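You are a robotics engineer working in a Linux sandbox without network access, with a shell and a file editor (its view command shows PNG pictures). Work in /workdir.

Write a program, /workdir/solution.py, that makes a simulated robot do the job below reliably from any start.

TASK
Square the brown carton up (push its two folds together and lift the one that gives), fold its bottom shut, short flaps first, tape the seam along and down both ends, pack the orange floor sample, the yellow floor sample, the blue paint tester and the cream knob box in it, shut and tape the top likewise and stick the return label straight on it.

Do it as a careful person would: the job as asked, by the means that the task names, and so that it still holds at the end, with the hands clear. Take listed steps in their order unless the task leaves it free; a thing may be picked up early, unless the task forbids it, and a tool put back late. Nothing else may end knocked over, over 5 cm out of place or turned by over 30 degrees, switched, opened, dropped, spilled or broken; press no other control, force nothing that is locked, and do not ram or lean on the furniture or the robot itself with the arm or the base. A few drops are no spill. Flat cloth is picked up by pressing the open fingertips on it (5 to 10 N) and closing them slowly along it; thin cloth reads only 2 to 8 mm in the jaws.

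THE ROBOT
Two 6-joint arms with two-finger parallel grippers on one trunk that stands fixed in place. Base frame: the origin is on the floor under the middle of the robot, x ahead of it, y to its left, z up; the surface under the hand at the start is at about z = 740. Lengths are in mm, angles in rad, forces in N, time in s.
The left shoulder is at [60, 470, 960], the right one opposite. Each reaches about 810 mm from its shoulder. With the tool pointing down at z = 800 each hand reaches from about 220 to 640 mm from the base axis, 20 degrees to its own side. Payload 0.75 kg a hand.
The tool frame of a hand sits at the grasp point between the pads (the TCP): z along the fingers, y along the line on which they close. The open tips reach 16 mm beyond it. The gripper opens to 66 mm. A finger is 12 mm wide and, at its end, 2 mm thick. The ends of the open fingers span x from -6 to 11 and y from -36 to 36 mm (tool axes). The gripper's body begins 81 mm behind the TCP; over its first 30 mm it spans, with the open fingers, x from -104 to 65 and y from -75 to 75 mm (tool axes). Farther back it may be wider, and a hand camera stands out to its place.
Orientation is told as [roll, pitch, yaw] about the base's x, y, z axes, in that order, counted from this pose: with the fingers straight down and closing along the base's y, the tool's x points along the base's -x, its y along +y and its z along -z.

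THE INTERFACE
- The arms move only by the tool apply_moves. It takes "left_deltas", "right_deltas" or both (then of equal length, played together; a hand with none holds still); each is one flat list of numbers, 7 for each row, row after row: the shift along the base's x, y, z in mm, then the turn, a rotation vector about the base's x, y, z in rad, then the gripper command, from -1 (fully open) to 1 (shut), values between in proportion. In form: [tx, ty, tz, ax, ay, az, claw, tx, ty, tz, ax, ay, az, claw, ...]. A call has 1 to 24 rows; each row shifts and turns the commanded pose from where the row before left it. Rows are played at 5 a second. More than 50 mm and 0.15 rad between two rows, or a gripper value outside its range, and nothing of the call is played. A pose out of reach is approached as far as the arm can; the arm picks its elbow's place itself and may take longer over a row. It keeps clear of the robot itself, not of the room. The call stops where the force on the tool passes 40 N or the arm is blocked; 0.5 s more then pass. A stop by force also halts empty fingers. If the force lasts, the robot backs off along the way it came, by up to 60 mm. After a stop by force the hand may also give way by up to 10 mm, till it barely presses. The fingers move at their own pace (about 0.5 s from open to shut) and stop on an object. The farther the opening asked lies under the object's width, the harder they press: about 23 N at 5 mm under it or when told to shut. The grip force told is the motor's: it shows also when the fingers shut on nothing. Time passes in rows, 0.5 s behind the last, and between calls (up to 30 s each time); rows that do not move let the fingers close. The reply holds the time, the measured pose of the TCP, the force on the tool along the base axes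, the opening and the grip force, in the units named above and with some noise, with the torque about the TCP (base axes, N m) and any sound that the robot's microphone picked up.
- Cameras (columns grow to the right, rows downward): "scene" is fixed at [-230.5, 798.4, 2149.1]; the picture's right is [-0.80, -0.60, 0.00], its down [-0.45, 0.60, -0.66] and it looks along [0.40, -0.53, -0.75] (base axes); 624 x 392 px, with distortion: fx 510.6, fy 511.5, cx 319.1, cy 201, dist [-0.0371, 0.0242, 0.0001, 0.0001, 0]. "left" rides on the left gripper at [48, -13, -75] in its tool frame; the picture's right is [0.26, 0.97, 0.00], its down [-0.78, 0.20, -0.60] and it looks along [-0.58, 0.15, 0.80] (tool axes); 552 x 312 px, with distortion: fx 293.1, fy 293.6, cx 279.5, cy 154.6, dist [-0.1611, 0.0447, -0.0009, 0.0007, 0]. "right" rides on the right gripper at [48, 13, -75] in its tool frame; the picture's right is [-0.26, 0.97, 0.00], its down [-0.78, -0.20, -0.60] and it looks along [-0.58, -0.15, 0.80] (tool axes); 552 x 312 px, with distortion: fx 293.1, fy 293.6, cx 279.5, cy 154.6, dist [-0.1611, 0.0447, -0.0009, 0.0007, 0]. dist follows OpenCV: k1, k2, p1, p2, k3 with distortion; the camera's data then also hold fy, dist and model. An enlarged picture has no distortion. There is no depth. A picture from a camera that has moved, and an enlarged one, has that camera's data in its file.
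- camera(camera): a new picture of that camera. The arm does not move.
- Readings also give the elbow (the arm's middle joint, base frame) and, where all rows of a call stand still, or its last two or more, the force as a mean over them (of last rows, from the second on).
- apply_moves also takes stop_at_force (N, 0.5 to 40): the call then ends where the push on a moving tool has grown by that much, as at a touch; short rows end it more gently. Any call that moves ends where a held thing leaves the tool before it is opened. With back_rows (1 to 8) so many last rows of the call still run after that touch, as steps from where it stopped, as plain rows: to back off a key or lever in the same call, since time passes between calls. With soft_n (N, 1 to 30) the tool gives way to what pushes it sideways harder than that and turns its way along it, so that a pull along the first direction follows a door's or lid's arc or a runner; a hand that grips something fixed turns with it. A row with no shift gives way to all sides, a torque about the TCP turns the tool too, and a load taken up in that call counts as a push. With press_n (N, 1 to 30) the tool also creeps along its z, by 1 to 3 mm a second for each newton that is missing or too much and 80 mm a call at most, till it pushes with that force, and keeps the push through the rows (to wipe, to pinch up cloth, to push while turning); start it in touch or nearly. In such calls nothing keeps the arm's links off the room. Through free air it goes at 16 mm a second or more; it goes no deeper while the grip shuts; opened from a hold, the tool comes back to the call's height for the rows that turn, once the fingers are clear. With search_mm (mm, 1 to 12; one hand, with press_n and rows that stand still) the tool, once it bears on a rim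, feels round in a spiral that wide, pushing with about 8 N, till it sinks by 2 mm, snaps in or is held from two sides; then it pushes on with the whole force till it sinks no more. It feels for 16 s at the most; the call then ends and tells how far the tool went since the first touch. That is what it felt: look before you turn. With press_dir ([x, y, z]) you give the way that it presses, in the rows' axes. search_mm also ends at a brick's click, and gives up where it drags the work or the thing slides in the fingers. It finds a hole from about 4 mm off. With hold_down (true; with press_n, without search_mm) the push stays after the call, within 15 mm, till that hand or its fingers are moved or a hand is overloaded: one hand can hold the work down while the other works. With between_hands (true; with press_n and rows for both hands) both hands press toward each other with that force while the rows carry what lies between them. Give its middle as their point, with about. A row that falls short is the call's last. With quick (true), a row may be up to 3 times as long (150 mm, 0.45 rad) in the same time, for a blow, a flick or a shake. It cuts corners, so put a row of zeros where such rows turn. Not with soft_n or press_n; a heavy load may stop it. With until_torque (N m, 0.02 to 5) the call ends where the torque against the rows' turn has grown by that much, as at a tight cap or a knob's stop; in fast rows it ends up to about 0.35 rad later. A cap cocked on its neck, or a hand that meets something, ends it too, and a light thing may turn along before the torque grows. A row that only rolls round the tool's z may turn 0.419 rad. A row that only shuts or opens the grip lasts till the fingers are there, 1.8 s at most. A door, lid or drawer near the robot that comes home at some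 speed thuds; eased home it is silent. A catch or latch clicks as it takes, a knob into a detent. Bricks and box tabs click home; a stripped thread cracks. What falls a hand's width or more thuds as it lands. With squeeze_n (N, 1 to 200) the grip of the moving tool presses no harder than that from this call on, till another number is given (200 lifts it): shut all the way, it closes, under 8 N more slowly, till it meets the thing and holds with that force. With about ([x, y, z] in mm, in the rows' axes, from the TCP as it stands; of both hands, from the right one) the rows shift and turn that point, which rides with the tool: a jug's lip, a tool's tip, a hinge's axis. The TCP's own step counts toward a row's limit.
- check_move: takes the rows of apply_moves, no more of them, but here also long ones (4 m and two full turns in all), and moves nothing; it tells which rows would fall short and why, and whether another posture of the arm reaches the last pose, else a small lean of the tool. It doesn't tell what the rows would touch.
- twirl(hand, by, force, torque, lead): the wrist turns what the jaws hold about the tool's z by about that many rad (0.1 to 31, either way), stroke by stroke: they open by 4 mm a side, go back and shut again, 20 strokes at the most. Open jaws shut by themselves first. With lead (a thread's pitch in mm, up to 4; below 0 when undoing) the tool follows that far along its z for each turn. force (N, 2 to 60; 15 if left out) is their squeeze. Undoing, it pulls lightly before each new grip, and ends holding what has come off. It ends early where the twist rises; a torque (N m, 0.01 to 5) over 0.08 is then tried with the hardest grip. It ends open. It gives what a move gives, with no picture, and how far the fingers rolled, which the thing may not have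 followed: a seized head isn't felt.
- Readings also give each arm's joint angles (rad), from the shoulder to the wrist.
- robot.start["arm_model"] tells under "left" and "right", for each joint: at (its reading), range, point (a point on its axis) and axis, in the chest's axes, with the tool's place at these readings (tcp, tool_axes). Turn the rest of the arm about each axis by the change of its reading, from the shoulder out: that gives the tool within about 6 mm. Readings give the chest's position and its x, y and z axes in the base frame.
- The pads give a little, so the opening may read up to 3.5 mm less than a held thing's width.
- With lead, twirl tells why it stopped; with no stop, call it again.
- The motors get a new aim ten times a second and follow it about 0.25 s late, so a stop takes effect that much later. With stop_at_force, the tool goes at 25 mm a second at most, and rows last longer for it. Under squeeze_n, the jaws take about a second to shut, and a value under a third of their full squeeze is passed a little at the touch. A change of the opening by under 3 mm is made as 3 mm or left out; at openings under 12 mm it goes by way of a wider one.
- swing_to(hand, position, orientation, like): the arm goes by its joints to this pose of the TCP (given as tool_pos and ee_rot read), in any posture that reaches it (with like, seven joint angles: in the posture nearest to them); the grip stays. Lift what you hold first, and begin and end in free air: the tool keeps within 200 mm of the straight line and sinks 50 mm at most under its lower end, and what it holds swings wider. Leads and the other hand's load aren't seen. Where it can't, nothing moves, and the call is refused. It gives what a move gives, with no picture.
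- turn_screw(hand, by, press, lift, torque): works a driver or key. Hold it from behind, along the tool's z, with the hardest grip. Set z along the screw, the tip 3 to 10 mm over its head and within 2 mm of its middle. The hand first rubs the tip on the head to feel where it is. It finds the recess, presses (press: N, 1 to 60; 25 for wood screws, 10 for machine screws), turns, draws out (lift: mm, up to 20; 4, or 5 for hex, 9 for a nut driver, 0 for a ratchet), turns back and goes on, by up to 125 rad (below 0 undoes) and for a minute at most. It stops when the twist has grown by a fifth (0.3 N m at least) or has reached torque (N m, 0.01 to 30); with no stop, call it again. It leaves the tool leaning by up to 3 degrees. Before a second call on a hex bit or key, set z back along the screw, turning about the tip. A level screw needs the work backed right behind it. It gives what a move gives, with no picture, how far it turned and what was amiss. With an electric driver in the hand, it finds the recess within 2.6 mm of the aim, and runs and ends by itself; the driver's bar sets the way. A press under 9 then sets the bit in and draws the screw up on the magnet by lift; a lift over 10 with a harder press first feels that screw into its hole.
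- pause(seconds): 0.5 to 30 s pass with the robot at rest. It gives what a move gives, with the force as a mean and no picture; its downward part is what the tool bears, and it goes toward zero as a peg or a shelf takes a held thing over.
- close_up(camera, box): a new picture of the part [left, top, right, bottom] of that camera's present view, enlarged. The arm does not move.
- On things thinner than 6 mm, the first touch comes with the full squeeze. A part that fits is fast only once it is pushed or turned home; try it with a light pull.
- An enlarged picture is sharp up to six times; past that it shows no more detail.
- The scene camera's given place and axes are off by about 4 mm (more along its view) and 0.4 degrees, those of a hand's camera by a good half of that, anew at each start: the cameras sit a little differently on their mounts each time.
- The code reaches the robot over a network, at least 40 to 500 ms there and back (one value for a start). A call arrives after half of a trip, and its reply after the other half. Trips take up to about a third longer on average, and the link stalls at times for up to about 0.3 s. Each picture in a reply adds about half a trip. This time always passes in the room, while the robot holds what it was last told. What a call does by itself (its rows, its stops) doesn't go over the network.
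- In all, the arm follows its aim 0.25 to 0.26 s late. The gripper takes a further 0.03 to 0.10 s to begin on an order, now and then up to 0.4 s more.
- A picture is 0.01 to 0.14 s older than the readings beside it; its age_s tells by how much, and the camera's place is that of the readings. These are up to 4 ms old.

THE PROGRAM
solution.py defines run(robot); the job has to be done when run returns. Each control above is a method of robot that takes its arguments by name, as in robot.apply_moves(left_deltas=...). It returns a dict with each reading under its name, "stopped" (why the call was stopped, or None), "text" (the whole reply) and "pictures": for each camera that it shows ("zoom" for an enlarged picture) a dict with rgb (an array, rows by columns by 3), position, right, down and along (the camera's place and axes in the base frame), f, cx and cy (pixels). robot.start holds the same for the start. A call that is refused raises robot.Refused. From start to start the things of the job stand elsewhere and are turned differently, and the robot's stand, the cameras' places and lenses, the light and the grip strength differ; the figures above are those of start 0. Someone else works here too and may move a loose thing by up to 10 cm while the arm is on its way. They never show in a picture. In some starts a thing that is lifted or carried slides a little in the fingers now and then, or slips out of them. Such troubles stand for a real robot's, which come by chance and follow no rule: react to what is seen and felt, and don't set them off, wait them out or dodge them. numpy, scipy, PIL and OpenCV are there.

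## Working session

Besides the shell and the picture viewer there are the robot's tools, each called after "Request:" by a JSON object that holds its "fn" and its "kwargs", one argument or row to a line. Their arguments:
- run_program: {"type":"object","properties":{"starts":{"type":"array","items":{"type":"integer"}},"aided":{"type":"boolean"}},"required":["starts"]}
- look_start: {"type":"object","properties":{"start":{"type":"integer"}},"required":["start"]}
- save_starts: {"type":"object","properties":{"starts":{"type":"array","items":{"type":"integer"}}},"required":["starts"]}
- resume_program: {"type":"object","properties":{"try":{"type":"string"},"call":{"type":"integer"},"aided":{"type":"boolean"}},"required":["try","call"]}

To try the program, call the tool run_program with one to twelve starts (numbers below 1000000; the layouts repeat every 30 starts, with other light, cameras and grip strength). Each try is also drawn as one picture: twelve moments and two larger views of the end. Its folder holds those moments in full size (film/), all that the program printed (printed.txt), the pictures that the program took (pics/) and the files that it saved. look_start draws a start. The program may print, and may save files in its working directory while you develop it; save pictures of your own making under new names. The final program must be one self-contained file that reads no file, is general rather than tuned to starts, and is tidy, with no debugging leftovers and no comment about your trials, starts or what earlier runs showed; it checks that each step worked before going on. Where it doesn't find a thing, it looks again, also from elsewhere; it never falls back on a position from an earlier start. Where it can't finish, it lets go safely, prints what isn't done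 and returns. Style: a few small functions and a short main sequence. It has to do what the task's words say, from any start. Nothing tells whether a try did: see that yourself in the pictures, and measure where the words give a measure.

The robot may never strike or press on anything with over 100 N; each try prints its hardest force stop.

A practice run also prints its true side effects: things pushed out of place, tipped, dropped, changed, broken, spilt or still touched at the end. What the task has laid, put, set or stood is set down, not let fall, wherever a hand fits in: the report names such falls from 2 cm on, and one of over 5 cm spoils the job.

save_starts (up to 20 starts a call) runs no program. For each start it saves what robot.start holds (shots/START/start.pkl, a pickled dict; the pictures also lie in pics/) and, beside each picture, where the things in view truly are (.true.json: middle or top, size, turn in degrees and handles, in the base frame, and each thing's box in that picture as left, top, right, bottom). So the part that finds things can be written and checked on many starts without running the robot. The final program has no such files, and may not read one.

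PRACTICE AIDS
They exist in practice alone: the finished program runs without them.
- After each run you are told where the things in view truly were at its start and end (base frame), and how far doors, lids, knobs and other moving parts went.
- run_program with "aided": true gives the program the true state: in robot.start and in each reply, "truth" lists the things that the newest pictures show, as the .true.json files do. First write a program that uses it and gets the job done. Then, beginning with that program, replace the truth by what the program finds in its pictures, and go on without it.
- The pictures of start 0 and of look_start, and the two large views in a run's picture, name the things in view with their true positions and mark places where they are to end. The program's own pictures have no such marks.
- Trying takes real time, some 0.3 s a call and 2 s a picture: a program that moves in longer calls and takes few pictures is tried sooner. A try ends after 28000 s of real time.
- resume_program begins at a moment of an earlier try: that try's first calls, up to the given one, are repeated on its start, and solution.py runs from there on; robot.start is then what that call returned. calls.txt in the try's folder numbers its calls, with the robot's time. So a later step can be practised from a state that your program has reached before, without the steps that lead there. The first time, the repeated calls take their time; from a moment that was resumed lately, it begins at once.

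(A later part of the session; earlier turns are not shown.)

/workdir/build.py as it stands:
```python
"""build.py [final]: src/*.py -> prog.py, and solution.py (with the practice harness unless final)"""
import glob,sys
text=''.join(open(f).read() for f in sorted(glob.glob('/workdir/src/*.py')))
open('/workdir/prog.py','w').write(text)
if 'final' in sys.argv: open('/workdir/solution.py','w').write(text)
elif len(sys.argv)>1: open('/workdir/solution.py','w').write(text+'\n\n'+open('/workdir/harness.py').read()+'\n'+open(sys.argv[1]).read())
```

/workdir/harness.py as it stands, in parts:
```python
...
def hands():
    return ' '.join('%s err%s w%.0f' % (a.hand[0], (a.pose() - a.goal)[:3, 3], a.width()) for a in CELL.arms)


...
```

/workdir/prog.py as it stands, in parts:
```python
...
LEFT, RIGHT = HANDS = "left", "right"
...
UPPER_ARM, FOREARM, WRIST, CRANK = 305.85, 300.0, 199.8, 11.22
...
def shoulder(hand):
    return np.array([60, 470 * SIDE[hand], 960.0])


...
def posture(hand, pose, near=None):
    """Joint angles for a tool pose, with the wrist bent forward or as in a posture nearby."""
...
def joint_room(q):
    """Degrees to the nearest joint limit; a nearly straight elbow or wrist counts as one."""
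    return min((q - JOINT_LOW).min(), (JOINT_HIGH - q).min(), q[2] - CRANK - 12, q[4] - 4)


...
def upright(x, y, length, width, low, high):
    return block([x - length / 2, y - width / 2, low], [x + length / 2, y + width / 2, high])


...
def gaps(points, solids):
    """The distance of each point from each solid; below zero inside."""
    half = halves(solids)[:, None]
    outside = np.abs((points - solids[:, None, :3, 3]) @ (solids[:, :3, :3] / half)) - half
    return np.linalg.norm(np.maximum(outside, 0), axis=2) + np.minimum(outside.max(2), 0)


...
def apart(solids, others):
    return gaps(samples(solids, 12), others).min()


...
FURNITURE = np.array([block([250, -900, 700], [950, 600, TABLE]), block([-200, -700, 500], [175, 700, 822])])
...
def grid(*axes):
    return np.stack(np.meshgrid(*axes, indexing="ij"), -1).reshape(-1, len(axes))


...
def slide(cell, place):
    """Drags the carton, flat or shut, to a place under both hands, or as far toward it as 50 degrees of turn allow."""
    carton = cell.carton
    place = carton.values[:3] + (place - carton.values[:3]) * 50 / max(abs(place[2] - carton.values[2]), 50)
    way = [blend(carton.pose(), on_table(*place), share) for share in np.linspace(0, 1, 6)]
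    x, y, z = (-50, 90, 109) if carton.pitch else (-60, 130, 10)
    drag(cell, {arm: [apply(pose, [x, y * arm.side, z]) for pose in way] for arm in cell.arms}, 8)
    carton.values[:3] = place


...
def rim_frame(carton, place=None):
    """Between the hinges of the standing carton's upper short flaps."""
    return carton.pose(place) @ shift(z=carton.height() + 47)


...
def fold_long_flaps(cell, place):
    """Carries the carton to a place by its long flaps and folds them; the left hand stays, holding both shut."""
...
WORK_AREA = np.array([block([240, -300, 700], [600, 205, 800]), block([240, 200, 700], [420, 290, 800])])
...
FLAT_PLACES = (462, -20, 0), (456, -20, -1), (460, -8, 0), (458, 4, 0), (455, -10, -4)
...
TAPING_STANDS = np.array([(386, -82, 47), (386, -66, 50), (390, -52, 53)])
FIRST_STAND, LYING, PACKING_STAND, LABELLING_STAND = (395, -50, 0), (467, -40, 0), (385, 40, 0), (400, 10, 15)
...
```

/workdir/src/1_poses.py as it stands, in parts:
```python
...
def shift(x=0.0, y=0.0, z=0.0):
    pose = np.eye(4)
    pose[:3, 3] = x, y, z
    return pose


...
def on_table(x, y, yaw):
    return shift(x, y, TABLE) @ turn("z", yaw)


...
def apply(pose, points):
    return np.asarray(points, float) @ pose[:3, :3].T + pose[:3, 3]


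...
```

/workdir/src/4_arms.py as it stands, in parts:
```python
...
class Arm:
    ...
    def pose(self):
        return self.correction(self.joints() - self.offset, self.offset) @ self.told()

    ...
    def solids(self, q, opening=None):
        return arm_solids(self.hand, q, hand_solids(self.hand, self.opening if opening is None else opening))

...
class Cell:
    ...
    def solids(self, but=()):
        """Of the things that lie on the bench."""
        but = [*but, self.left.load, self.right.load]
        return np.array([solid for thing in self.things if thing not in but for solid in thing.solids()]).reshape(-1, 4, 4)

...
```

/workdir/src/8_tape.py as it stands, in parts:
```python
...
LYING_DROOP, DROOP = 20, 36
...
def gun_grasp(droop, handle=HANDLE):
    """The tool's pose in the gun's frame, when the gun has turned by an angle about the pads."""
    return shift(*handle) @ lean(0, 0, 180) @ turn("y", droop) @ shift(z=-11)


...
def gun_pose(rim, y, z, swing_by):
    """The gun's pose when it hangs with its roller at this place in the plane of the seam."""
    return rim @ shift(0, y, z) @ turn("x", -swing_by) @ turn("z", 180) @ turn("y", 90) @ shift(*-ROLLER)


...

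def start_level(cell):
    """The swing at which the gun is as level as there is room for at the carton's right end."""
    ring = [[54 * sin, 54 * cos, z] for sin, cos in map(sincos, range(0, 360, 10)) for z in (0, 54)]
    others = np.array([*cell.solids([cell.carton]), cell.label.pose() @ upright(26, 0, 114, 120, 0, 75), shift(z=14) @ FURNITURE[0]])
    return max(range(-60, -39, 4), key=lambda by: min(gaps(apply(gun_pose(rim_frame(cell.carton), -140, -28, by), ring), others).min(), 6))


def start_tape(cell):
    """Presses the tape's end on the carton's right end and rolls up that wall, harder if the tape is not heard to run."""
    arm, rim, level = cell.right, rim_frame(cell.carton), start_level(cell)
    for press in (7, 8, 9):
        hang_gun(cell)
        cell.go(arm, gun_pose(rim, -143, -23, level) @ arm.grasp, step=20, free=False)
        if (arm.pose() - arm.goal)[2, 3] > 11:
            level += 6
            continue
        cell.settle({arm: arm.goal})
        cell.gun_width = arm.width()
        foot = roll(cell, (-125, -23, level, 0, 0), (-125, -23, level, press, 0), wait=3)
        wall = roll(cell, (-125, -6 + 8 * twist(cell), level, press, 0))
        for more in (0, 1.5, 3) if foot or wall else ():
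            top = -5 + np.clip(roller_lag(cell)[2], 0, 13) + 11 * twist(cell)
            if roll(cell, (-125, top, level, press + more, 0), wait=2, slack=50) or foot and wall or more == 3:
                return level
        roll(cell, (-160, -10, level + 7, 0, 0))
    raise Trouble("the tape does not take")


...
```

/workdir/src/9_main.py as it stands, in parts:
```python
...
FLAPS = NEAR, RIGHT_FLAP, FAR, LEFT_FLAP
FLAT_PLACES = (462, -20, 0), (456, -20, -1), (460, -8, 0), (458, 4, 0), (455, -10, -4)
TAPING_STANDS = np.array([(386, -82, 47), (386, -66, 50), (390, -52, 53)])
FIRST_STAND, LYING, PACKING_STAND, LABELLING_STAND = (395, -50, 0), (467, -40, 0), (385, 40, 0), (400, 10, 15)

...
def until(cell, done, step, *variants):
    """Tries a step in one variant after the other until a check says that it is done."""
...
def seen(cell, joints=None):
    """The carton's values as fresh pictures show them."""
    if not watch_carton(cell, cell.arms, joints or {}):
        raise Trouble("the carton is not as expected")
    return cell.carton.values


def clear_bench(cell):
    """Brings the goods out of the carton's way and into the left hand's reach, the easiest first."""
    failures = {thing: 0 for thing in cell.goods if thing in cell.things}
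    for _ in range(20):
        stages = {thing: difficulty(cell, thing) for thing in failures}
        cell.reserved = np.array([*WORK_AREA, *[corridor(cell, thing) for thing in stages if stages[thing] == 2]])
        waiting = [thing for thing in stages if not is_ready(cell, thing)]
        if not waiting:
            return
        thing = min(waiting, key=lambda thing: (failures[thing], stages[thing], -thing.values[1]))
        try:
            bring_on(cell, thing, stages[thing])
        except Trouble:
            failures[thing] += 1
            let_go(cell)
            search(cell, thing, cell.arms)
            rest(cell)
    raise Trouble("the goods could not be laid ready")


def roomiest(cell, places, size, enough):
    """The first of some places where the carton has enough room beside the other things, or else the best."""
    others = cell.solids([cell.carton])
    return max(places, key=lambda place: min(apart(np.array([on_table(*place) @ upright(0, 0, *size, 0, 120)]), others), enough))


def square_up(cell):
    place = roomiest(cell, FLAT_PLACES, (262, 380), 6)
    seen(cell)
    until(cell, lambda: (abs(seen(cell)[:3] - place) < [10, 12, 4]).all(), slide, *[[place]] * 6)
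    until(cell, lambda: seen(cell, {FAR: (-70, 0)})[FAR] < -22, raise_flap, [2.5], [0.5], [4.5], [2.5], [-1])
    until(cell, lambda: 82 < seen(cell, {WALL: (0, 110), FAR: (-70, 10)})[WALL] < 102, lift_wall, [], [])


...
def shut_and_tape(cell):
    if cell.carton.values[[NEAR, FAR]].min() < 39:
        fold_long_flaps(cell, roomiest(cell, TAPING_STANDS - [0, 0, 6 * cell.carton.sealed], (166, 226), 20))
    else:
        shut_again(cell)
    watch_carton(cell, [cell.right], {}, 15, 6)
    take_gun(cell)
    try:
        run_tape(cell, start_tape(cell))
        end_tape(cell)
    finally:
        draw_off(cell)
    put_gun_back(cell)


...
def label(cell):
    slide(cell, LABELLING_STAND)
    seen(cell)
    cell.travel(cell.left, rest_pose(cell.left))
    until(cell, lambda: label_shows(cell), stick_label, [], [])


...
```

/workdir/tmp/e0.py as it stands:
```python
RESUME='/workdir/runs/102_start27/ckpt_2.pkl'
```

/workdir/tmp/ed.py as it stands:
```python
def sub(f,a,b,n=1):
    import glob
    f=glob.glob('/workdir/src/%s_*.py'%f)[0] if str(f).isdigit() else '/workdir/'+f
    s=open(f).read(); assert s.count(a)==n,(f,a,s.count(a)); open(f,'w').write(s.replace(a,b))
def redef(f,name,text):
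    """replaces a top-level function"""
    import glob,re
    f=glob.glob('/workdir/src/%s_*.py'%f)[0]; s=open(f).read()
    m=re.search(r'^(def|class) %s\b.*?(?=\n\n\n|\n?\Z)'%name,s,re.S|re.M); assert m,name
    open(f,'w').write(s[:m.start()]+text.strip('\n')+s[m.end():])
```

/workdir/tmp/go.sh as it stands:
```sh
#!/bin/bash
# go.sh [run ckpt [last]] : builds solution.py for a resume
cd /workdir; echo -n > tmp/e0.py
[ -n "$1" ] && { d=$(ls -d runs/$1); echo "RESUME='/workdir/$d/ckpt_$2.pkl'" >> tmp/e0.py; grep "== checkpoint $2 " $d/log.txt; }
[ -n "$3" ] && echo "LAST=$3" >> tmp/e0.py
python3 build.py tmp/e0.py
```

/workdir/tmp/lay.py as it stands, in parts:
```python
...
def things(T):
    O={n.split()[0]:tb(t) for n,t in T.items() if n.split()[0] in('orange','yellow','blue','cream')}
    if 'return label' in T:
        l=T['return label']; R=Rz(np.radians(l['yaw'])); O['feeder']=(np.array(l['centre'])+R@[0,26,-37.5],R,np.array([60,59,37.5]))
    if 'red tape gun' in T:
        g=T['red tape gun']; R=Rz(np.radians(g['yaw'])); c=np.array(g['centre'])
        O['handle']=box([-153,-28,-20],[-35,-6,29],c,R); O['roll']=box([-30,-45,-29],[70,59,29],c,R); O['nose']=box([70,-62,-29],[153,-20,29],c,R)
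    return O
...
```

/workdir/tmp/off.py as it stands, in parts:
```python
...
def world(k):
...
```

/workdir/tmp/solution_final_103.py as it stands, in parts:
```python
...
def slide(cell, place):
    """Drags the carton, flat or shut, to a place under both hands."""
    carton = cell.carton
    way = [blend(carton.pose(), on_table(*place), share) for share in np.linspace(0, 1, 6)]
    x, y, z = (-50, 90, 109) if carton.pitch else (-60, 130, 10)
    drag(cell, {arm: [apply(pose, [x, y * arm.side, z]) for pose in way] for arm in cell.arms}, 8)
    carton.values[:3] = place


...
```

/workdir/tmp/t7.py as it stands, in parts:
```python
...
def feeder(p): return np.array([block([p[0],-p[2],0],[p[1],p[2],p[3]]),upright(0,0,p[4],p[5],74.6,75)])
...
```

```bash
cd /workdir && python3 build.py && cd tmp && cat > t26.py <<'EOF'
from off import *
for k in range(30):
    r,cell=world(k); print(k, cell.carton.values[:3].round(), cell.label.values.round(), roomiest(cell,FLAT_PLACES,(262,380),6), end=' | ')
    o=np.array([*cell.label.solids(),*cell.gun.solids()])
    print([round(apart(np.array([on_table(*p)@upright(0,0,262,380,0,120)]),o)) for p in (*FLAT_PLACES,(458,42,6))], end=' ')
    c=cell.carton; c.values[:4]=*PACKING_STAND,90; c.pitch,c.sealed=90,True
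    ring = [[54 * sin, 54 * cos, z] for sin, cos in map(sincos, range(0, 360, 10)) for z in (0, 54)]
    others = np.array([*cell.label.solids(), cell.label.pose() @ upright(26, 0, 114, 120, 0, 75), shift(z=14) @ FURNITURE[0]])
    print([(round(apart(np.array([on_table(*p)@upright(0,0,166,226,0,120)]),o)), round(max(gaps(apply(gun_pose(rim_frame(c,p),-140,-28,by),ring),others).min() for by in range(-60,-39,4)))) for p in TAPING_STANDS-[0,0,6]])
EOF
timeout 200 python3 t26.py; sed -n 1,134p ../src/1_poses.py | grep -n "JOINT_\|CRANK\|def posture" ; sed -n '/^def posture/,/^def joint_room/p' ../src/1_poses.py
```

```text
0 [ 389. -187.   11.] [ 678. -328.   -3.] (455, -10, -4) | [83, 85, 95, 106, 93, 143] [(201, 21), (215, 29), (222, 35)]
1 [ 428. -110.    0.] [ 648. -300.    0.] (462, -20, 0) | [44, 49, 54, 65, 57, 109] [(138, 3), (153, 6), (167, 4)]
2 [433. -65.   8.] [ 659. -178.    0.] (462, -20, 0) | [9, 19, 11, 13, 30, 7] [(84, 45), (93, 26), (102, 5)]
3 [ 500. -161.   23.] [ 725. -348.    7.] (462, -20, 0) | [129, 132, 139, 149, 142, 181] [(189, 45), (201, 45), (209, 45)]
4 [445.  13.  11.] [ 718. -260.    4.] (462, -20, 0) | [51, 50, 63, 75, 56, 106] [(54, 45), (70, 45), (83, 32)]
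5 [403. -51. -13.] [ 618. -178.  -14.] (455, -10, -4) | [-8, 0, -4, 1, 4, -5] [(45, 16), (61, -2), (73, -15)]
6 [ 441. -202.   -3.] [ 695. -368.   -7.] (462, -20, 0) | [124, 126, 136, 148, 135, 187] [(226, 45), (240, 45), (251, 45)]
7 [404. -37. -13.] [ 697. -331.    1.] (462, -20, 0) | [96, 99, 108, 119, 108, 153] [(185, 37), (201, 41), (216, 45)]
8 [ 388. -176.   -1.] [ 664. -390.    0.] (458, 4, 0) | [130, 131, 142, 154, 140, 201] [(206, 45), (222, 45), (236, 45)]
9 [401. -53.  -4.] [ 642. -227.   11.] (462, -20, 0) | [3, 3, 3, 13, 8, 40] [(63, 14), (79, 2), (94, -5)]
10 [418. -87.   1.] [ 710. -297.    5.] (462, -20, 0) | [79, 84, 89, 99, 95, 129] [(195, 45), (206, 37), (216, 37)]
11 [ 411. -127.   -4.] [ 665. -362.  -10.] (460, -8, 0) | [107, 107, 118, 130, 114, 172] [(218, 30), (230, 43), (235, 45)]
12 [402. -20.  23.] [ 648. -198.    7.] (462, -20, 0) | [3, 9, 3, 3, 20, 13] [(65, 33), (79, 10), (92, 0)]
13 [428. -60.   0.] [ 648. -250.    0.] (458, 4, 0) | [4, 8, 14, 26, 19, 60] [(91, 6), (104, 2), (117, -3)]
14 [478. -10.   0.] [ 698. -200.    0.] (462, -20, 0) | [37, 35, 49, 52, 39, 44] [(81, 45), (90, 36), (93, 16)]
15 [428. -60.   0.] [ 648. -250.    0.] (456, -20, -1) | [4, 8, 14, 26, 19, 60] [(91, 6), (104, 2), (117, -3)]
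16 [450. -57.   8.] [ 700. -206.   -9.] (462, -20, 0) | [41, 40, 52, 56, 47, 49] [(60, 45), (73, 35), (85, 13)]
17 [384. -25.  13.] [ 667. -182.    0.] (462, -20, 0) | [5, 5, 5, 15, 5, 11] [(5, 45), (10, 29), (12, 8)]
18 [ 431. -174.    2.] [ 652. -380.    1.] (462, -20, 0) | [117, 118, 129, 141, 125, 190] [(203, 37), (217, 45), (230, 45)]
19 [353. -58.   5.] [ 680. -251.   -5.] (462, -20, 0) | [33, 39, 37, 44, 45, 77] [(39, 19), (54, 11), (68, 4)]
20 [428. -10.   0.] [ 648. -200.    0.] (456, -20, -1) | [3, 8, 3, 4, 19, 17] [(48, 29), (57, 7), (68, -3)]
21 [392. -31.  -6.] [ 680. -283.   24.] (462, -20, 0) | [50, 57, 59, 70, 68, 108] [(105, 16), (121, 13), (135, 10)]
22 [ 465. -108.    9.] [ 746. -324.   16.] (458, 4, 0) | [78, 76, 90, 102, 81, 148] [(121, 45), (134, 45), (143, 45)]
23 [432.  -7.  -2.] [ 665. -200.   12.] (462, -20, 0) | [16, 25, 15, 15, 35, 25] [(77, 37), (93, 21), (106, 3)]
24 [478. -10.   0.] [ 698. -200.    0.] (462, -20, 0) | [37, 35, 49, 52, 39, 44] [(81, 45), (90, 36), (93, 16)]
25 [428. -10.   0.] [ 648. -200.    0.] (456, -20, -1) | [3, 8, 3, 4, 19, 17] [(48, 29), (57, 7), (68, -3)]
26 [417. -74.  14.] [ 676. -276.    4.] (462, -20, 0) | [32, 30, 44, 55, 37, 94] [(59, 19), (72, 7), (83, 10)]
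27 [471.   1.  89.] [ 541. -214.    2.] (462, -20, 0) | [-30, -30, -30, -30, -30, 13] [(27, -16), (41, -16), (49, -16)]
28 [428. -60.   0.] [ 648. -250.    0.] (458, 4, 0) | [4, 8, 14, 26, 19, 60] [(91, 6), (104, 2), (117, -3)]
29 [415. -65.   2.] [ 728. -267.    1.] (462, -20, 0) | [80, 85, 86, 93, 88, 115] [(100, 45), (109, 45), (117, 43)]
92:UPPER_ARM, FOREARM, WRIST, CRANK = 305.85, 300.0, 199.8, 11.22
93:JOINT_LOW = np.array([-168, -98, 8, -168, -99, -167])
94:JOINT_HIGH = np.array([168, 64, 172, 168, 120, 167])
105:    upper = shift(*shoulder(hand)) @ turn("z", q[0]) @ turn("y", q[1] + CRANK)
106:    fore = upper @ shift(z=UPPER_ARM) @ turn("y", q[2] - CRANK) @ turn("z", q[3])
110:def posture(hand, pose, near=None):
119:    q = np.array([q0, q1 - CRANK, bend + CRANK, *np.degrees(wrist)])
134:    return min((q - JOINT_LOW).min(), (JOINT_HIGH - q).min(), q[2] - CRANK - 12, q[4] - 4)
def posture(hand, pose, near=None):
    """Joint angles for a tool pose, with the wrist bent forward or as in a posture nearby."""
    w = apply(pose, [0, 0, -WRIST]) - shoulder(hand)
    d = min(np.linalg.norm(w), UPPER_ARM + FOREARM - 1e-6)
    bend = 180 - np.degrees(np.arccos((UPPER_ARM**2 + FOREARM**2 - d * d) / (2 * UPPER_ARM * FOREARM)))
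    rise = np.arccos((UPPER_ARM**2 + d * d - FOREARM**2) / (2 * UPPER_ARM * d))
    q0, q1 = np.degrees([np.arctan2(w[1], w[0]), np.arctan2(np.hypot(w[0], w[1]), w[2]) - rise])
    m = (turn("z", q0) @ turn("y", q1 + bend)).T @ pose
    wrist = np.arctan2(m[1, 2], m[0, 2]), np.arccos(np.clip(m[2, 2], -1, 1)), np.arctan2(m[2, 1], -m[2, 0])
    q = np.array([q0, q1 - CRANK, bend + CRANK, *np.degrees(wrist)])
    flipped = np.r_[q[:3], q[3] % 360 - 180, -q[4], q[5] % 360 - 180]
    return q if near is None or np.abs(q - near).sum() <= np.abs(flipped - near).sum() else flipped


def deflection(hand, q, force, point):
    """Degrees by which the joints' aims must lead for a point of the tool to exert a force."""
    if not np.any(force):
        return np.zeros(6)
    spots = np.array([apply(links(hand, q + np.degrees(1e-4) * way)[2], point) for way in np.eye(7, 6)])
    return np.degrees((spots[:6] - spots[6]) @ force / 1e-4 / STIFFNESS)


def joint_room(q):
```

```bash
cd /workdir/tmp && cat > t27.py <<'EOF'
from off import *
r,cell=world(27); cell.gun.values[:]=569,-354,8
c=cell.carton; c.values[:4]=*PACKING_STAND,90; c.pitch,c.sealed=90,True
ring = np.array([[54 * sin, 54 * cos, z] for sin, cos in map(sincos, range(0, 360, 10)) for z in (0, 54)])
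others = np.array([*cell.label.solids(), cell.label.pose() @ upright(26, 0, 114, 120, 0, 75), shift(z=14) @ FURNITURE[0]])
G=gun_grasp(DROOP); res=[]
def info(p):
    rim=rim_frame(c,np.array(p)+[5,0,-3.5])
    g=max((gaps(apply(gun_pose(rim,-140,-28,by),ring),others).min(),by) for by in range(-60,-39,4))
    def reach(by): return max(np.linalg.norm(apply(gun_pose(rim,y,z,by)@G,[0,0,-WRIST])-shoulder(RIGHT))-605.85 for y,z in ((141,3),(125,-32)))
    e=min((reach(by),by) for by in range(68,47,-2))
    jr=min(joint_room(posture(RIGHT,gun_pose(rim,y,z,by)@G)) for y,z,by in ((-143,-23,g[1]),(-125,-6,g[1]),(-102,28,-10),(15,18.5,0),(106,18.5,20)))
    return round(g[0]),g[1],round(e[0]),e[1],round(jr)
print('std',info((386,-82,41)))
for yaw in (20,26,32,38,44,50):
  for x in (335,350,365,380):
    print(yaw,x,[(y,*info((x,y,yaw))[::2]) for y in (-130,-110,-90,-70,-50)])
EOF
timeout 200 python3 t27.py
```

```text
std (-15, -40, -36, 48, 17)
20 335 [(-130, 45, 26, 15), (-110, 45, 46, 16), (-90, 45, 66, 18), (-70, 45, 85, 20), (-50, 45, 105, 20)]
20 350 [(-130, 45, 27, 13), (-110, 45, 47, 15), (-90, 45, 66, 16), (-70, 44, 86, 18), (-50, 39, 106, 19)]
20 365 [(-130, 45, 28, 12), (-110, 45, 48, 13), (-90, 40, 67, 15), (-70, 30, 87, 17), (-50, 28, 107, 17)]
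20 380 [(-130, 45, 30, 11), (-110, 45, 49, 12), (-90, 31, 69, 14), (-70, 17, 88, 16), (-50, 13, 108, 15)]
26 335 [(-130, 45, -2, 12), (-110, 45, 18, 12), (-90, 43, 37, 12), (-70, 37, 57, 13), (-50, 34, 77, 15)]
26 350 [(-130, 45, -2, 12), (-110, 45, 18, 11), (-90, 31, 37, 11), (-70, 23, 57, 12), (-50, 23, 77, 14)]
26 365 [(-130, 45, -1, 11), (-110, 39, 18, 11), (-90, 22, 38, 11), (-70, 10, 58, 12), (-50, 9, 77, 13)]
26 380 [(-130, 42, -1, 12), (-110, 28, 19, 11), (-90, 18, 39, 11), (-70, 4, 58, 11), (-50, 2, 78, 12)]
32 335 [(-130, 45, -32, 14), (-110, 34, -12, 12), (-90, 21, 7, 11), (-70, 20, 27, 11), (-50, 15, 47, 11)]
32 350 [(-130, 41, -32, 15), (-110, 27, -13, 13), (-90, 10, 7, 11), (-70, 6, 27, 11), (-50, 4, 46, 11)]
32 365 [(-130, 31, -33, 15), (-110, 18, -13, 13), (-90, 9, 7, 12), (-70, 1, 26, 11), (-50, -7, 46, 11)]
32 380 [(-130, 25, -32, 16), (-110, 8, -13, 14), (-90, -2, 7, 12), (-70, -9, 27, 12), (-50, -16, 46, 11)]
38 335 [(-130, 31, -63, 20), (-110, 15, -44, 17), (-90, 5, -24, 15), (-70, 1, -4, 13), (-50, -8, 15, 12)]
38 350 [(-130, 19, -64, 19), (-110, 8, -45, 18), (-90, 0, -25, 16), (-70, -9, -6, 14), (-50, -15, 14, 13)]
38 365 [(-130, 14, -65, 18), (-110, -1, -46, 19), (-90, -8, -26, 16), (-70, -15, -6, 15), (-50, -16, 13, 14)]
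38 380 [(-130, 14, -66, 16), (-110, -1, -46, 18), (-90, -8, -26, 17), (-70, -15, -7, 16), (-50, -16, 13, 15)]
44 335 [(-130, 8, -96, 15), (-110, -1, -76, 16), (-90, -10, -57, 18), (-70, -15, -37, 18), (-50, -16, -18, 16)]
44 350 [(-130, 2, -98, 14), (-110, -8, -78, 15), (-90, -15, -59, 16), (-70, -16, -39, 18), (-50, -16, -20, 18)]
44 365 [(-130, 3, -99, 13), (-110, -8, -79, 14), (-90, -15, -60, 15), (-70, -16, -40, 17), (-50, -16, -21, 18)]
44 380 [(-130, 4, -100, 12), (-110, -8, -80, 13), (-90, -15, -61, 15), (-70, -16, -41, 16), (-50, -16, -22, 18)]
50 335 [(-130, -8, -129, 12), (-110, -15, -110, 12), (-90, -16, -91, 13), (-70, -16, -72, 14), (-50, -16, -52, 15)]
50 350 [(-130, -8, -132, 11), (-110, -15, -113, 12), (-90, -16, -93, 12), (-70, -16, -74, 14), (-50, -16, -54, 15)]
50 365 [(-130, -8, -134, 11), (-110, -15, -114, 12), (-90, -16, -95, 12), (-70, -16, -76, 13), (-50, -16, -56, 14)]
50 380 [(-130, -8, -135, 12), (-110, -15, -116, 12), (-90, -16, -96, 12), (-70, -16, -77, 13), (-50, -16, -57, 14)]
```

```bash
cd /workdir/tmp && (timeout 280 python3 t25.py "[]" "[(372,-122,38),(380,-128,37)]" > o1.txt 2>&1 & timeout 280 python3 t25.py "[]" "[(365,-112,37),(380,-118,35)]" > o2.txt 2>&1 &  timeout 280 python3 t25.py "[]" "[(386,-82,47),(385,-130,40)]" > o3.txt 2>&1 & wait); cat o1.txt o2.txt o3.txt; nproc
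```

```text
((372, -122, 38), 1) [18, 19, 20, 21, 22, 24] start{Rlabel=7} end{Rarm=5}
((380, -128, 37), 1) [23, 24, 25, 26, 28, 30] start{Rwall=2, Rlabel=4} end{Rarm=6}
((365, -112, 37), 1) [22, 22, 22, 22, 23, 24] end{Rarm=5}
((380, -118, 35), 1) [21, 21, 22, 24, 25, 26] start{Rlabel=6} end{Rarm=5, Rq2=-2}
((386, -82, 47), 1)  long{Rlabel=0}[-36, -26, -19, -15, -8, 0] start{Rlabel=-19} tape{Rlabel=1}
((385, -130, 40), 1) [18, 19, 20, 22, 24, 26] start{Rwall=4, Rlabel=1}
2
```

```bash
cd /workdir/tmp && cat > r2.py <<'EOF'
from ed import *
sub(9,'''FLAT_PLACES = (462, -20, 0), (456, -20, -1), (460, -8, 0), (458, 4, 0), (455, -10, -4)
TAPING_STANDS = np.array([(386, -82, 47), (386, -66, 50), (390, -52, 53)])
''','''FLAT_SIZE, STANDING_SIZE = (262, 380), (166, 226)
FLAT_PLACES = (462, -20, 0), (456, -20, -1), (460, -8, 0), (458, 4, 0), (455, -10, -4), (458, 42, 6)
TAPING_STANDS = np.array([(386, -82, 47), (386, -66, 50), (390, -52, 53), (368, -117, 37)])
''')
redef(9,'roomiest','''
def footprints(places, size):
    return np.array([on_table(*place) @ upright(0, 0, *size, 0, 120) for place in places])


def room_at(cell, places, size):
    """The least gap that the carton has at these places to the gun and the feeder."""
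    return apart(footprints(places, size), cell.solids([cell.carton, *cell.goods]))


def flat_way(cell):
    """From where the flat carton goes next to where it is squared. If it has far to turn, it swings out round the feeder."""
    start = cell.carton.values[:3]
    end = max(FLAT_PLACES, key=lambda place: min(room_at(cell, [place], FLAT_SIZE), 6))
    stops = grid([445], range(-20, 91, 10), [(start[2] + end[2]) / 2]) if abs(start[2] - end[2]) > 55 else [end]
    return np.linspace(max(stops, key=lambda stop: min(room_at(cell, np.linspace(start, stop, 5)[1:], FLAT_SIZE), 3)), end, 4)


def taping_stand(cell):
    """The first stand with room for the carton and for the gun at its right end, or else the best."""
    def room(place):
        return min(room_at(cell, [place], STANDING_SIZE), 20) + 5 * min(start_level(cell, place)[0] + 3, 0)

    return max(TAPING_STANDS - [0, 0, 6 * cell.carton.sealed], key=room)
''')
sub(9,'''    place = roomiest(cell, FLAT_PLACES, (262, 380), 6)
    seen(cell)
    until(cell, lambda: (abs(seen(cell)[:3] - place) < [10, 12, 4]).all(), slide, *[[place]] * 6)
''','''    def slide_flat(cell):
        slide(cell, flat_way(cell)[0])

    seen(cell)
    until(cell, lambda: (abs(seen(cell)[:3] - flat_way(cell)[-1]) < [10, 12, 4]).all(), slide_flat, *[[]] * 6)
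''')
sub(9,'fold_long_flaps(cell, roomiest(cell, TAPING_STANDS - [0, 0, 6 * cell.carton.sealed], (166, 226), 20))','fold_long_flaps(cell, taping_stand(cell))')
sub(9,'''    failures = {thing: 0 for thing in cell.goods if thing in cell.things}
''','''    failures = {thing: 0 for thing in cell.goods if thing in cell.things}
    way = [] if cell.carton.pitch else flat_way(cell)
    area = np.r_[shift(y=max(way[-1][1] - 4, 0)) @ WORK_AREA, footprints(way, np.add(FLAT_SIZE, 14))] if len(way) else WORK_AREA
''')
sub(9,'np.array([*WORK_AREA, *[corridor','np.array([*area, *[corridor')
sub(6,'''    """Drags the carton, flat or shut, to a place under both hands, or as far toward it as 50 degrees of turn allow."""
    carton = cell.carton
    place = carton.values[:3] + (place - carton.values[:3]) * 50 / max(abs(place[2] - carton.values[2]), 50)
''','''    """Drags the carton, flat or shut, to a place under both hands."""
    carton = cell.carton
''')
redef(8,'start_level','''
def start_level(cell, place=None):
    """The gun's room at the carton's right end, and the swing at which it is as level as that room allows."""
    ring = [[54 * sin, 54 * cos, z] for sin, cos in map(sincos, range(0, 360, 10)) for z in (0, 54)]
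    others = np.array([*cell.solids([cell.carton, *cell.goods]), cell.label.pose() @ upright(26, 0, 114, 120, 0, 75), shift(z=14) @ FURNITURE[0]])
    rim = rim_frame(cell.carton, place)
    return max([(min(gaps(apply(gun_pose(rim, -140, -28, by), ring), others).min(), 6), by) for by in range(-60, -39, 4)], key=lambda option: option[0])
''')
sub(8,'rim_frame(cell.carton), start_level(cell)','rim_frame(cell.carton), start_level(cell)[1]')
EOF
python3 r2.py; cd ..; grep -n "start_level\|roomiest" harness.py src/*.py; python3 build.py; cd tmp; cat > t26.py <<'EOF'
from off import *
for k in range(30):
    r,cell=world(k); w=flat_way(cell); print(k, w[0].round(), w[-1].round(), end=' | ')
    c=cell.carton; c.values[:4]=*PACKING_STAND,90; c.pitch=90
    for c.sealed in (False,True):
        if c.sealed: cell.things=cell.things[:3]
        print(taping_stand(cell),end=' ')
    print()
EOF
timeout 200 python3 t26.py
```

```text
src/8_tape.py:122:def start_level(cell, place=None):
src/8_tape.py:132:    arm, rim, level = cell.right, rim_frame(cell.carton), start_level(cell)[1]
src/9_main.py:97:        return min(room_at(cell, [place], STANDING_SIZE), 20) + 5 * min(start_level(cell, place)[0] + 3, 0)
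0 [462. -20.   0.] [462. -20.   0.] | [386 -82  47] [386 -82  41] 
1 [462. -20.   0.] [462. -20.   0.] | [386 -82  47] [386 -82  41] 
2 [462. -20.   0.] [462. -20.   0.] | [386 -82  47] [386 -82  41] 
3 [462. -20.   0.] [462. -20.   0.] | [386 -82  47] [386 -82  41] 
4 [462. -20.   0.] [462. -20.   0.] | [386 -82  47] [386 -82  41] 
5 [455. -10.  -4.] [455. -10.  -4.] | [386 -82  47] [386 -82  41] 
6 [462. -20.   0.] [462. -20.   0.] | [386 -82  47] [386 -82  41] 
7 [462. -20.   0.] [462. -20.   0.] | [386 -82  47] [386 -82  41] 
8 [462. -20.   0.] [462. -20.   0.] | [386 -82  47] [386 -82  41] 
9 [458.   4.   0.] [458.   4.   0.] | [386 -82  47] [386 -82  41] 
10 [462. -20.   0.] [462. -20.   0.] | [386 -82  47] [386 -82  41] 
11 [462. -20.   0.] [462. -20.   0.] | [386 -82  47] [386 -82  41] 
12 [456. -20.  -1.] [456. -20.  -1.] | [386 -82  47] [386 -82  41] 
13 [456. -20.  -1.] [456. -20.  -1.] | [386 -82  47] [386 -82  41] 
14 [462. -20.   0.] [462. -20.   0.] | [386 -82  47] [386 -82  41] 
15 [456. -20.  -1.] [456. -20.  -1.] | [386 -82  47] [386 -82  41] 
16 [462. -20.   0.] [462. -20.   0.] | [386 -82  47] [386 -82  41] 
17 [458.   4.   0.] [458.   4.   0.] | [390 -52  53] [390 -52  47] 
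18 [462. -20.   0.] [462. -20.   0.] | [386 -82  47] [386 -82  41] 
19 [462. -20.   0.] [462. -20.   0.] | [386 -82  47] [386 -82  41] 
20 [456. -20.  -1.] [456. -20.  -1.] | [386 -82  47] [386 -82  41] 
21 [462. -20.   0.] [462. -20.   0.] | [386 -82  47] [386 -82  41] 
22 [462. -20.   0.] [462. -20.   0.] | [386 -82  47] [386 -82  41] 
23 [462. -20.   0.] [462. -20.   0.] | [386 -82  47] [386 -82  41] 
24 [462. -20.   0.] [462. -20.   0.] | [386 -82  47] [386 -82  41] 
25 [456. -20.  -1.] [456. -20.  -1.] | [386 -82  47] [386 -82  41] 
26 [462. -20.   0.] [462. -20.   0.] | [386 -82  47] [386 -82  41] 
27 [445.  90.  48.] [458.  42.   6.] | [386 -82  47] [ 368 -117   31] 
28 [456. -20.  -1.] [456. -20.  -1.] | [386 -82  47] [386 -82  41] 
29 [462. -20.   0.] [462. -20.   0.] | [386 -82  47] [386 -82  41] 
```

```bash
cd /workdir && tmp/go.sh
```

```text
(no output)
```

Request:
{"fn": "run_program", "kwargs": {
  "starts": [27,57],
  "aided": true
}}

```text
start 27: the program ran to its end; ended at 760 s after 363 calls; force stops 0; side effects: none; picture: runs/110_start27/film.png
truly, at the start (base frame, mm): brown carton middle [391.0, 2.0, 742.0], turned -1.0 degrees; orange floor sample middle [325.0, 256.0, 750.0], turned -179.0 degrees; brown carton inside top [390.0, -43.0, 823.0], turned -1.0 degrees; yellow floor sample middle [623.0, 254.0, 750.0], turned 110.0 degrees; blue paint tester middle [450.0, 260.0, 760.0], turned 142.0 degrees; cream knob box middle [539.0, 231.0, 759.0], turned -93.0 degrees; return label middle [541.0, -214.0, 815.0], turned -88.0 degrees; brown carton left bottom flap middle [359.0, -85.0, 748.0], turned to 0.0 degrees (shut 90.0, open 0.0); brown carton left top flap middle [363.0, 90.0, 748.0], turned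 to 0.0 degrees (shut 90.0, open 0.0); brown carton front bottom flap middle [390.0, -89.0, 742.0], turned to 0.0 degrees (shut 90.0, open 0.0); brown carton front top flap middle [393.0, 93.0, 742.0], turned to 0.0 degrees (shut 90.0, open 0.0); brown carton left wall middle [361.0, 3.0, 748.0], turned to 2.0 degrees (shut 90.0, open 0.0); brown carton back bottom flap middle [549.0, -93.0, 751.0], turned to 0.0 degrees (shut 90.0, open 0.0); label feeder middle [567.0, -213.0, 777.0], turned -88.0 degrees; brown carton back top flap middle [553.0, 90.0, 751.0], turned to 0.0 degrees (shut 90.0, open 0.0); brown carton back wall middle [551.0, -1.0, 751.0], turned to 178.0 degrees (shut 90.0, open 0.0)
truly, at the end (base frame, mm): brown carton middle [391.0, 2.0, 742.0], turned -1.0 degrees; orange floor sample middle [592.0, 363.0, 750.0], turned 180.0 degrees; brown carton inside top [390.0, -43.0, 823.0], turned -1.0 degrees; yellow floor sample middle [453.0, 365.0, 750.0], turned 180.0 degrees; blue paint tester middle [333.0, 367.0, 760.0], turned 141.0 degrees; cream knob box middle [575.0, 291.0, 759.0], turned -180.0 degrees; return label middle [541.0, -214.0, 815.0], turned -88.0 degrees; red tape gun middle [531.0, -375.0, 769.0], turned 7.0 degrees; label feeder middle [567.0, -213.0, 777.0], turned -88.0 degrees
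truly, parts that move: brown carton left bottom flap turns from 90 (shut) to 0 (open) degrees: 0 at the start, 0 to 0 on the way, 0 at the end; brown carton left top flap turns from 90 (shut) to 0 (open) degrees: 0 at the start, 0 to 0 on the way, 0 at the end; brown carton front bottom flap turns from 90 (shut) to 0 (open) degrees: 0 at the start, 0 to 0 on the way, 0 at the end; brown carton front top flap turns from 90 (shut) to 0 (open) degrees: 0 at the start, 0 to 0 on the way, 0 at the end; brown carton left wall turns from 90 (shut) to 0 (open) degrees: 2 at the start, 2 to 2 on the way, 2 at the end; brown carton back bottom flap turns from 90 (shut) to 0 (open) degrees: 0 at the start, 0 to 0 on the way, 0 at the end; brown carton back top flap turns from 90 (shut) to 0 (open) degrees: 0 at the start, 0 to 0 on the way, 0 at the end; brown carton back wall turns from 90 (shut) to 0 (open) degrees: 178 at the start, 178 to 178 on the way, 178 at the end
STOP in lay the goods ready the goods could not be laid ready

start 57: the program ran to its end; ended at 1913 s after 799 calls; force stops 0; side effects: none; picture: runs/110_start57/film.png
truly, at the start (base frame, mm): brown carton middle [391.0, 2.0, 742.0], turned -1.0 degrees; orange floor sample middle [325.0, 256.0, 750.0], turned -179.0 degrees; brown carton inside top [390.0, -43.0, 823.0], turned -1.0 degrees; yellow floor sample middle [623.0, 255.0, 750.0], turned 110.0 degrees; blue paint tester middle [450.0, 260.0, 760.0], turned 142.0 degrees; cream knob box middle [539.0, 231.0, 759.0], turned -93.0 degrees; return label middle [541.0, -213.0, 815.0], turned -88.0 degrees; brown carton left bottom flap middle [360.0, -85.0, 748.0], turned to 0.0 degrees (shut 90.0, open 0.0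); brown carton front bottom flap middle [390.0, -89.0, 742.0], turned to 0.0 degrees (shut 90.0, open 0.0); brown carton left wall middle [361.0, 3.0, 748.0], turned to 2.0 degrees (shut 90.0, open 0.0); brown carton left top flap middle [363.0, 90.0, 748.0], turned to 0.0 degrees (shut 90.0, open 0.0); brown carton back bottom flap middle [549.0, -93.0, 751.0], turned to 0.0 degrees (shut 90.0, open 0.0); brown carton front top flap middle [393.0, 93.0, 742.0], turned to 0.0 degrees (shut 90.0, open 0.0); label feeder middle [567.0, -213.0, 777.0], turned -88.0 degrees; brown carton back wall middle [551.0, -1.0, 751.0], turned to 178.0 degrees (shut 90.0, open 0.0); brown carton back top flap middle [553.0, 90.0, 751.0], turned to 0.0 degrees (shut 90.0, open 0.0)
truly, at the end (base frame, mm): brown carton middle [333.0, -137.0, 871.0], turned -43.0 degrees; orange floor sample middle [632.0, 303.0, 750.0], turned -151.0 degrees; brown carton inside top [388.0, -77.0, 916.0], turned -43.0 degrees; yellow floor sample middle [534.0, 365.0, 750.0], turned 179.0 degrees; blue paint tester middle [333.0, 367.0, 760.0], turned 142.0 degrees; cream knob box middle [416.0, 366.0, 759.0], turned 179.0 degrees; return label middle [541.0, -214.0, 815.0], turned -88.0 degrees; brown carton front bottom flap middle [360.0, -107.0, 922.0], turned to 90.6 degrees (shut 90.0, open 0.0); brown carton right bottom flap middle [442.0, -127.0, 912.0], turned to 99.0 degrees (shut 90.0, open 0.0); brown carton right wall middle [471.0, -154.0, 871.0], turned to 89.3 degrees (shut 90.0, open 0.0); red tape gun middle [515.0, -393.0, 769.0], turned -6.0 degrees; brown carton front top flap middle [333.0, -137.0, 780.0], turned to 0.6 degrees (shut 90.0, open 0.0); brown carton back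 bottom flap middle [418.0, -48.0, 922.0], turned to 90.7 degrees (shut 90.0, open 0.0); brown carton left bottom flap middle [337.0, -29.0, 914.0], turned to 96.5 degrees (shut 90.0, open 0.0); brown carton right top flap middle [471.0, -154.0, 784.0], turned to 0.5 degrees (shut 90.0, open 0.0); brown carton left wall middle [308.0, -1.0, 871.0], turned to 89.3 degrees (shut 90.0, open 0.0)
truly, parts that move: brown carton left bottom flap turns from 90 (shut) to 0 (open) degrees: 0 at the start, -12.4 to 167.4 on the way, 96.5 at the end; brown carton front bottom flap turns from 90 (shut) to 0 (open) degrees: 0 at the start, -1.3 to 90.7 on the way, 90.6 at the end; brown carton left wall turns from 90 (shut) to 0 (open) degrees: 2 at the start, 2 to 135 on the way, 89.3 at the end; brown carton left top flap turns from 90 (shut) to 0 (open) degrees: 0 at the start, -1.3 to 0 on the way, -0.5 at the end; brown carton back bottom flap turns from 90 (shut) to 0 (open) degrees: 0 at the start, -58.7 to 90.8 on the way, 90.7 at the end; brown carton front top flap turns from 90 (shut) to 0 (open) degrees: 0 at the start, -0.6 to 4 on the way, 0.6 at the end; brown carton back wall turns from 90 (shut) to 0 (open) degrees: 178 at the start, 45 to 178 on the way, 90.7 at the end; brown carton back top flap turns from 90 (shut) to 0 (open) degrees: 0 at the start, -3.6 to 3.3 on the way, 1.6 at the end
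STOP in shut and tape the bottom shut and tape: it did not take
```

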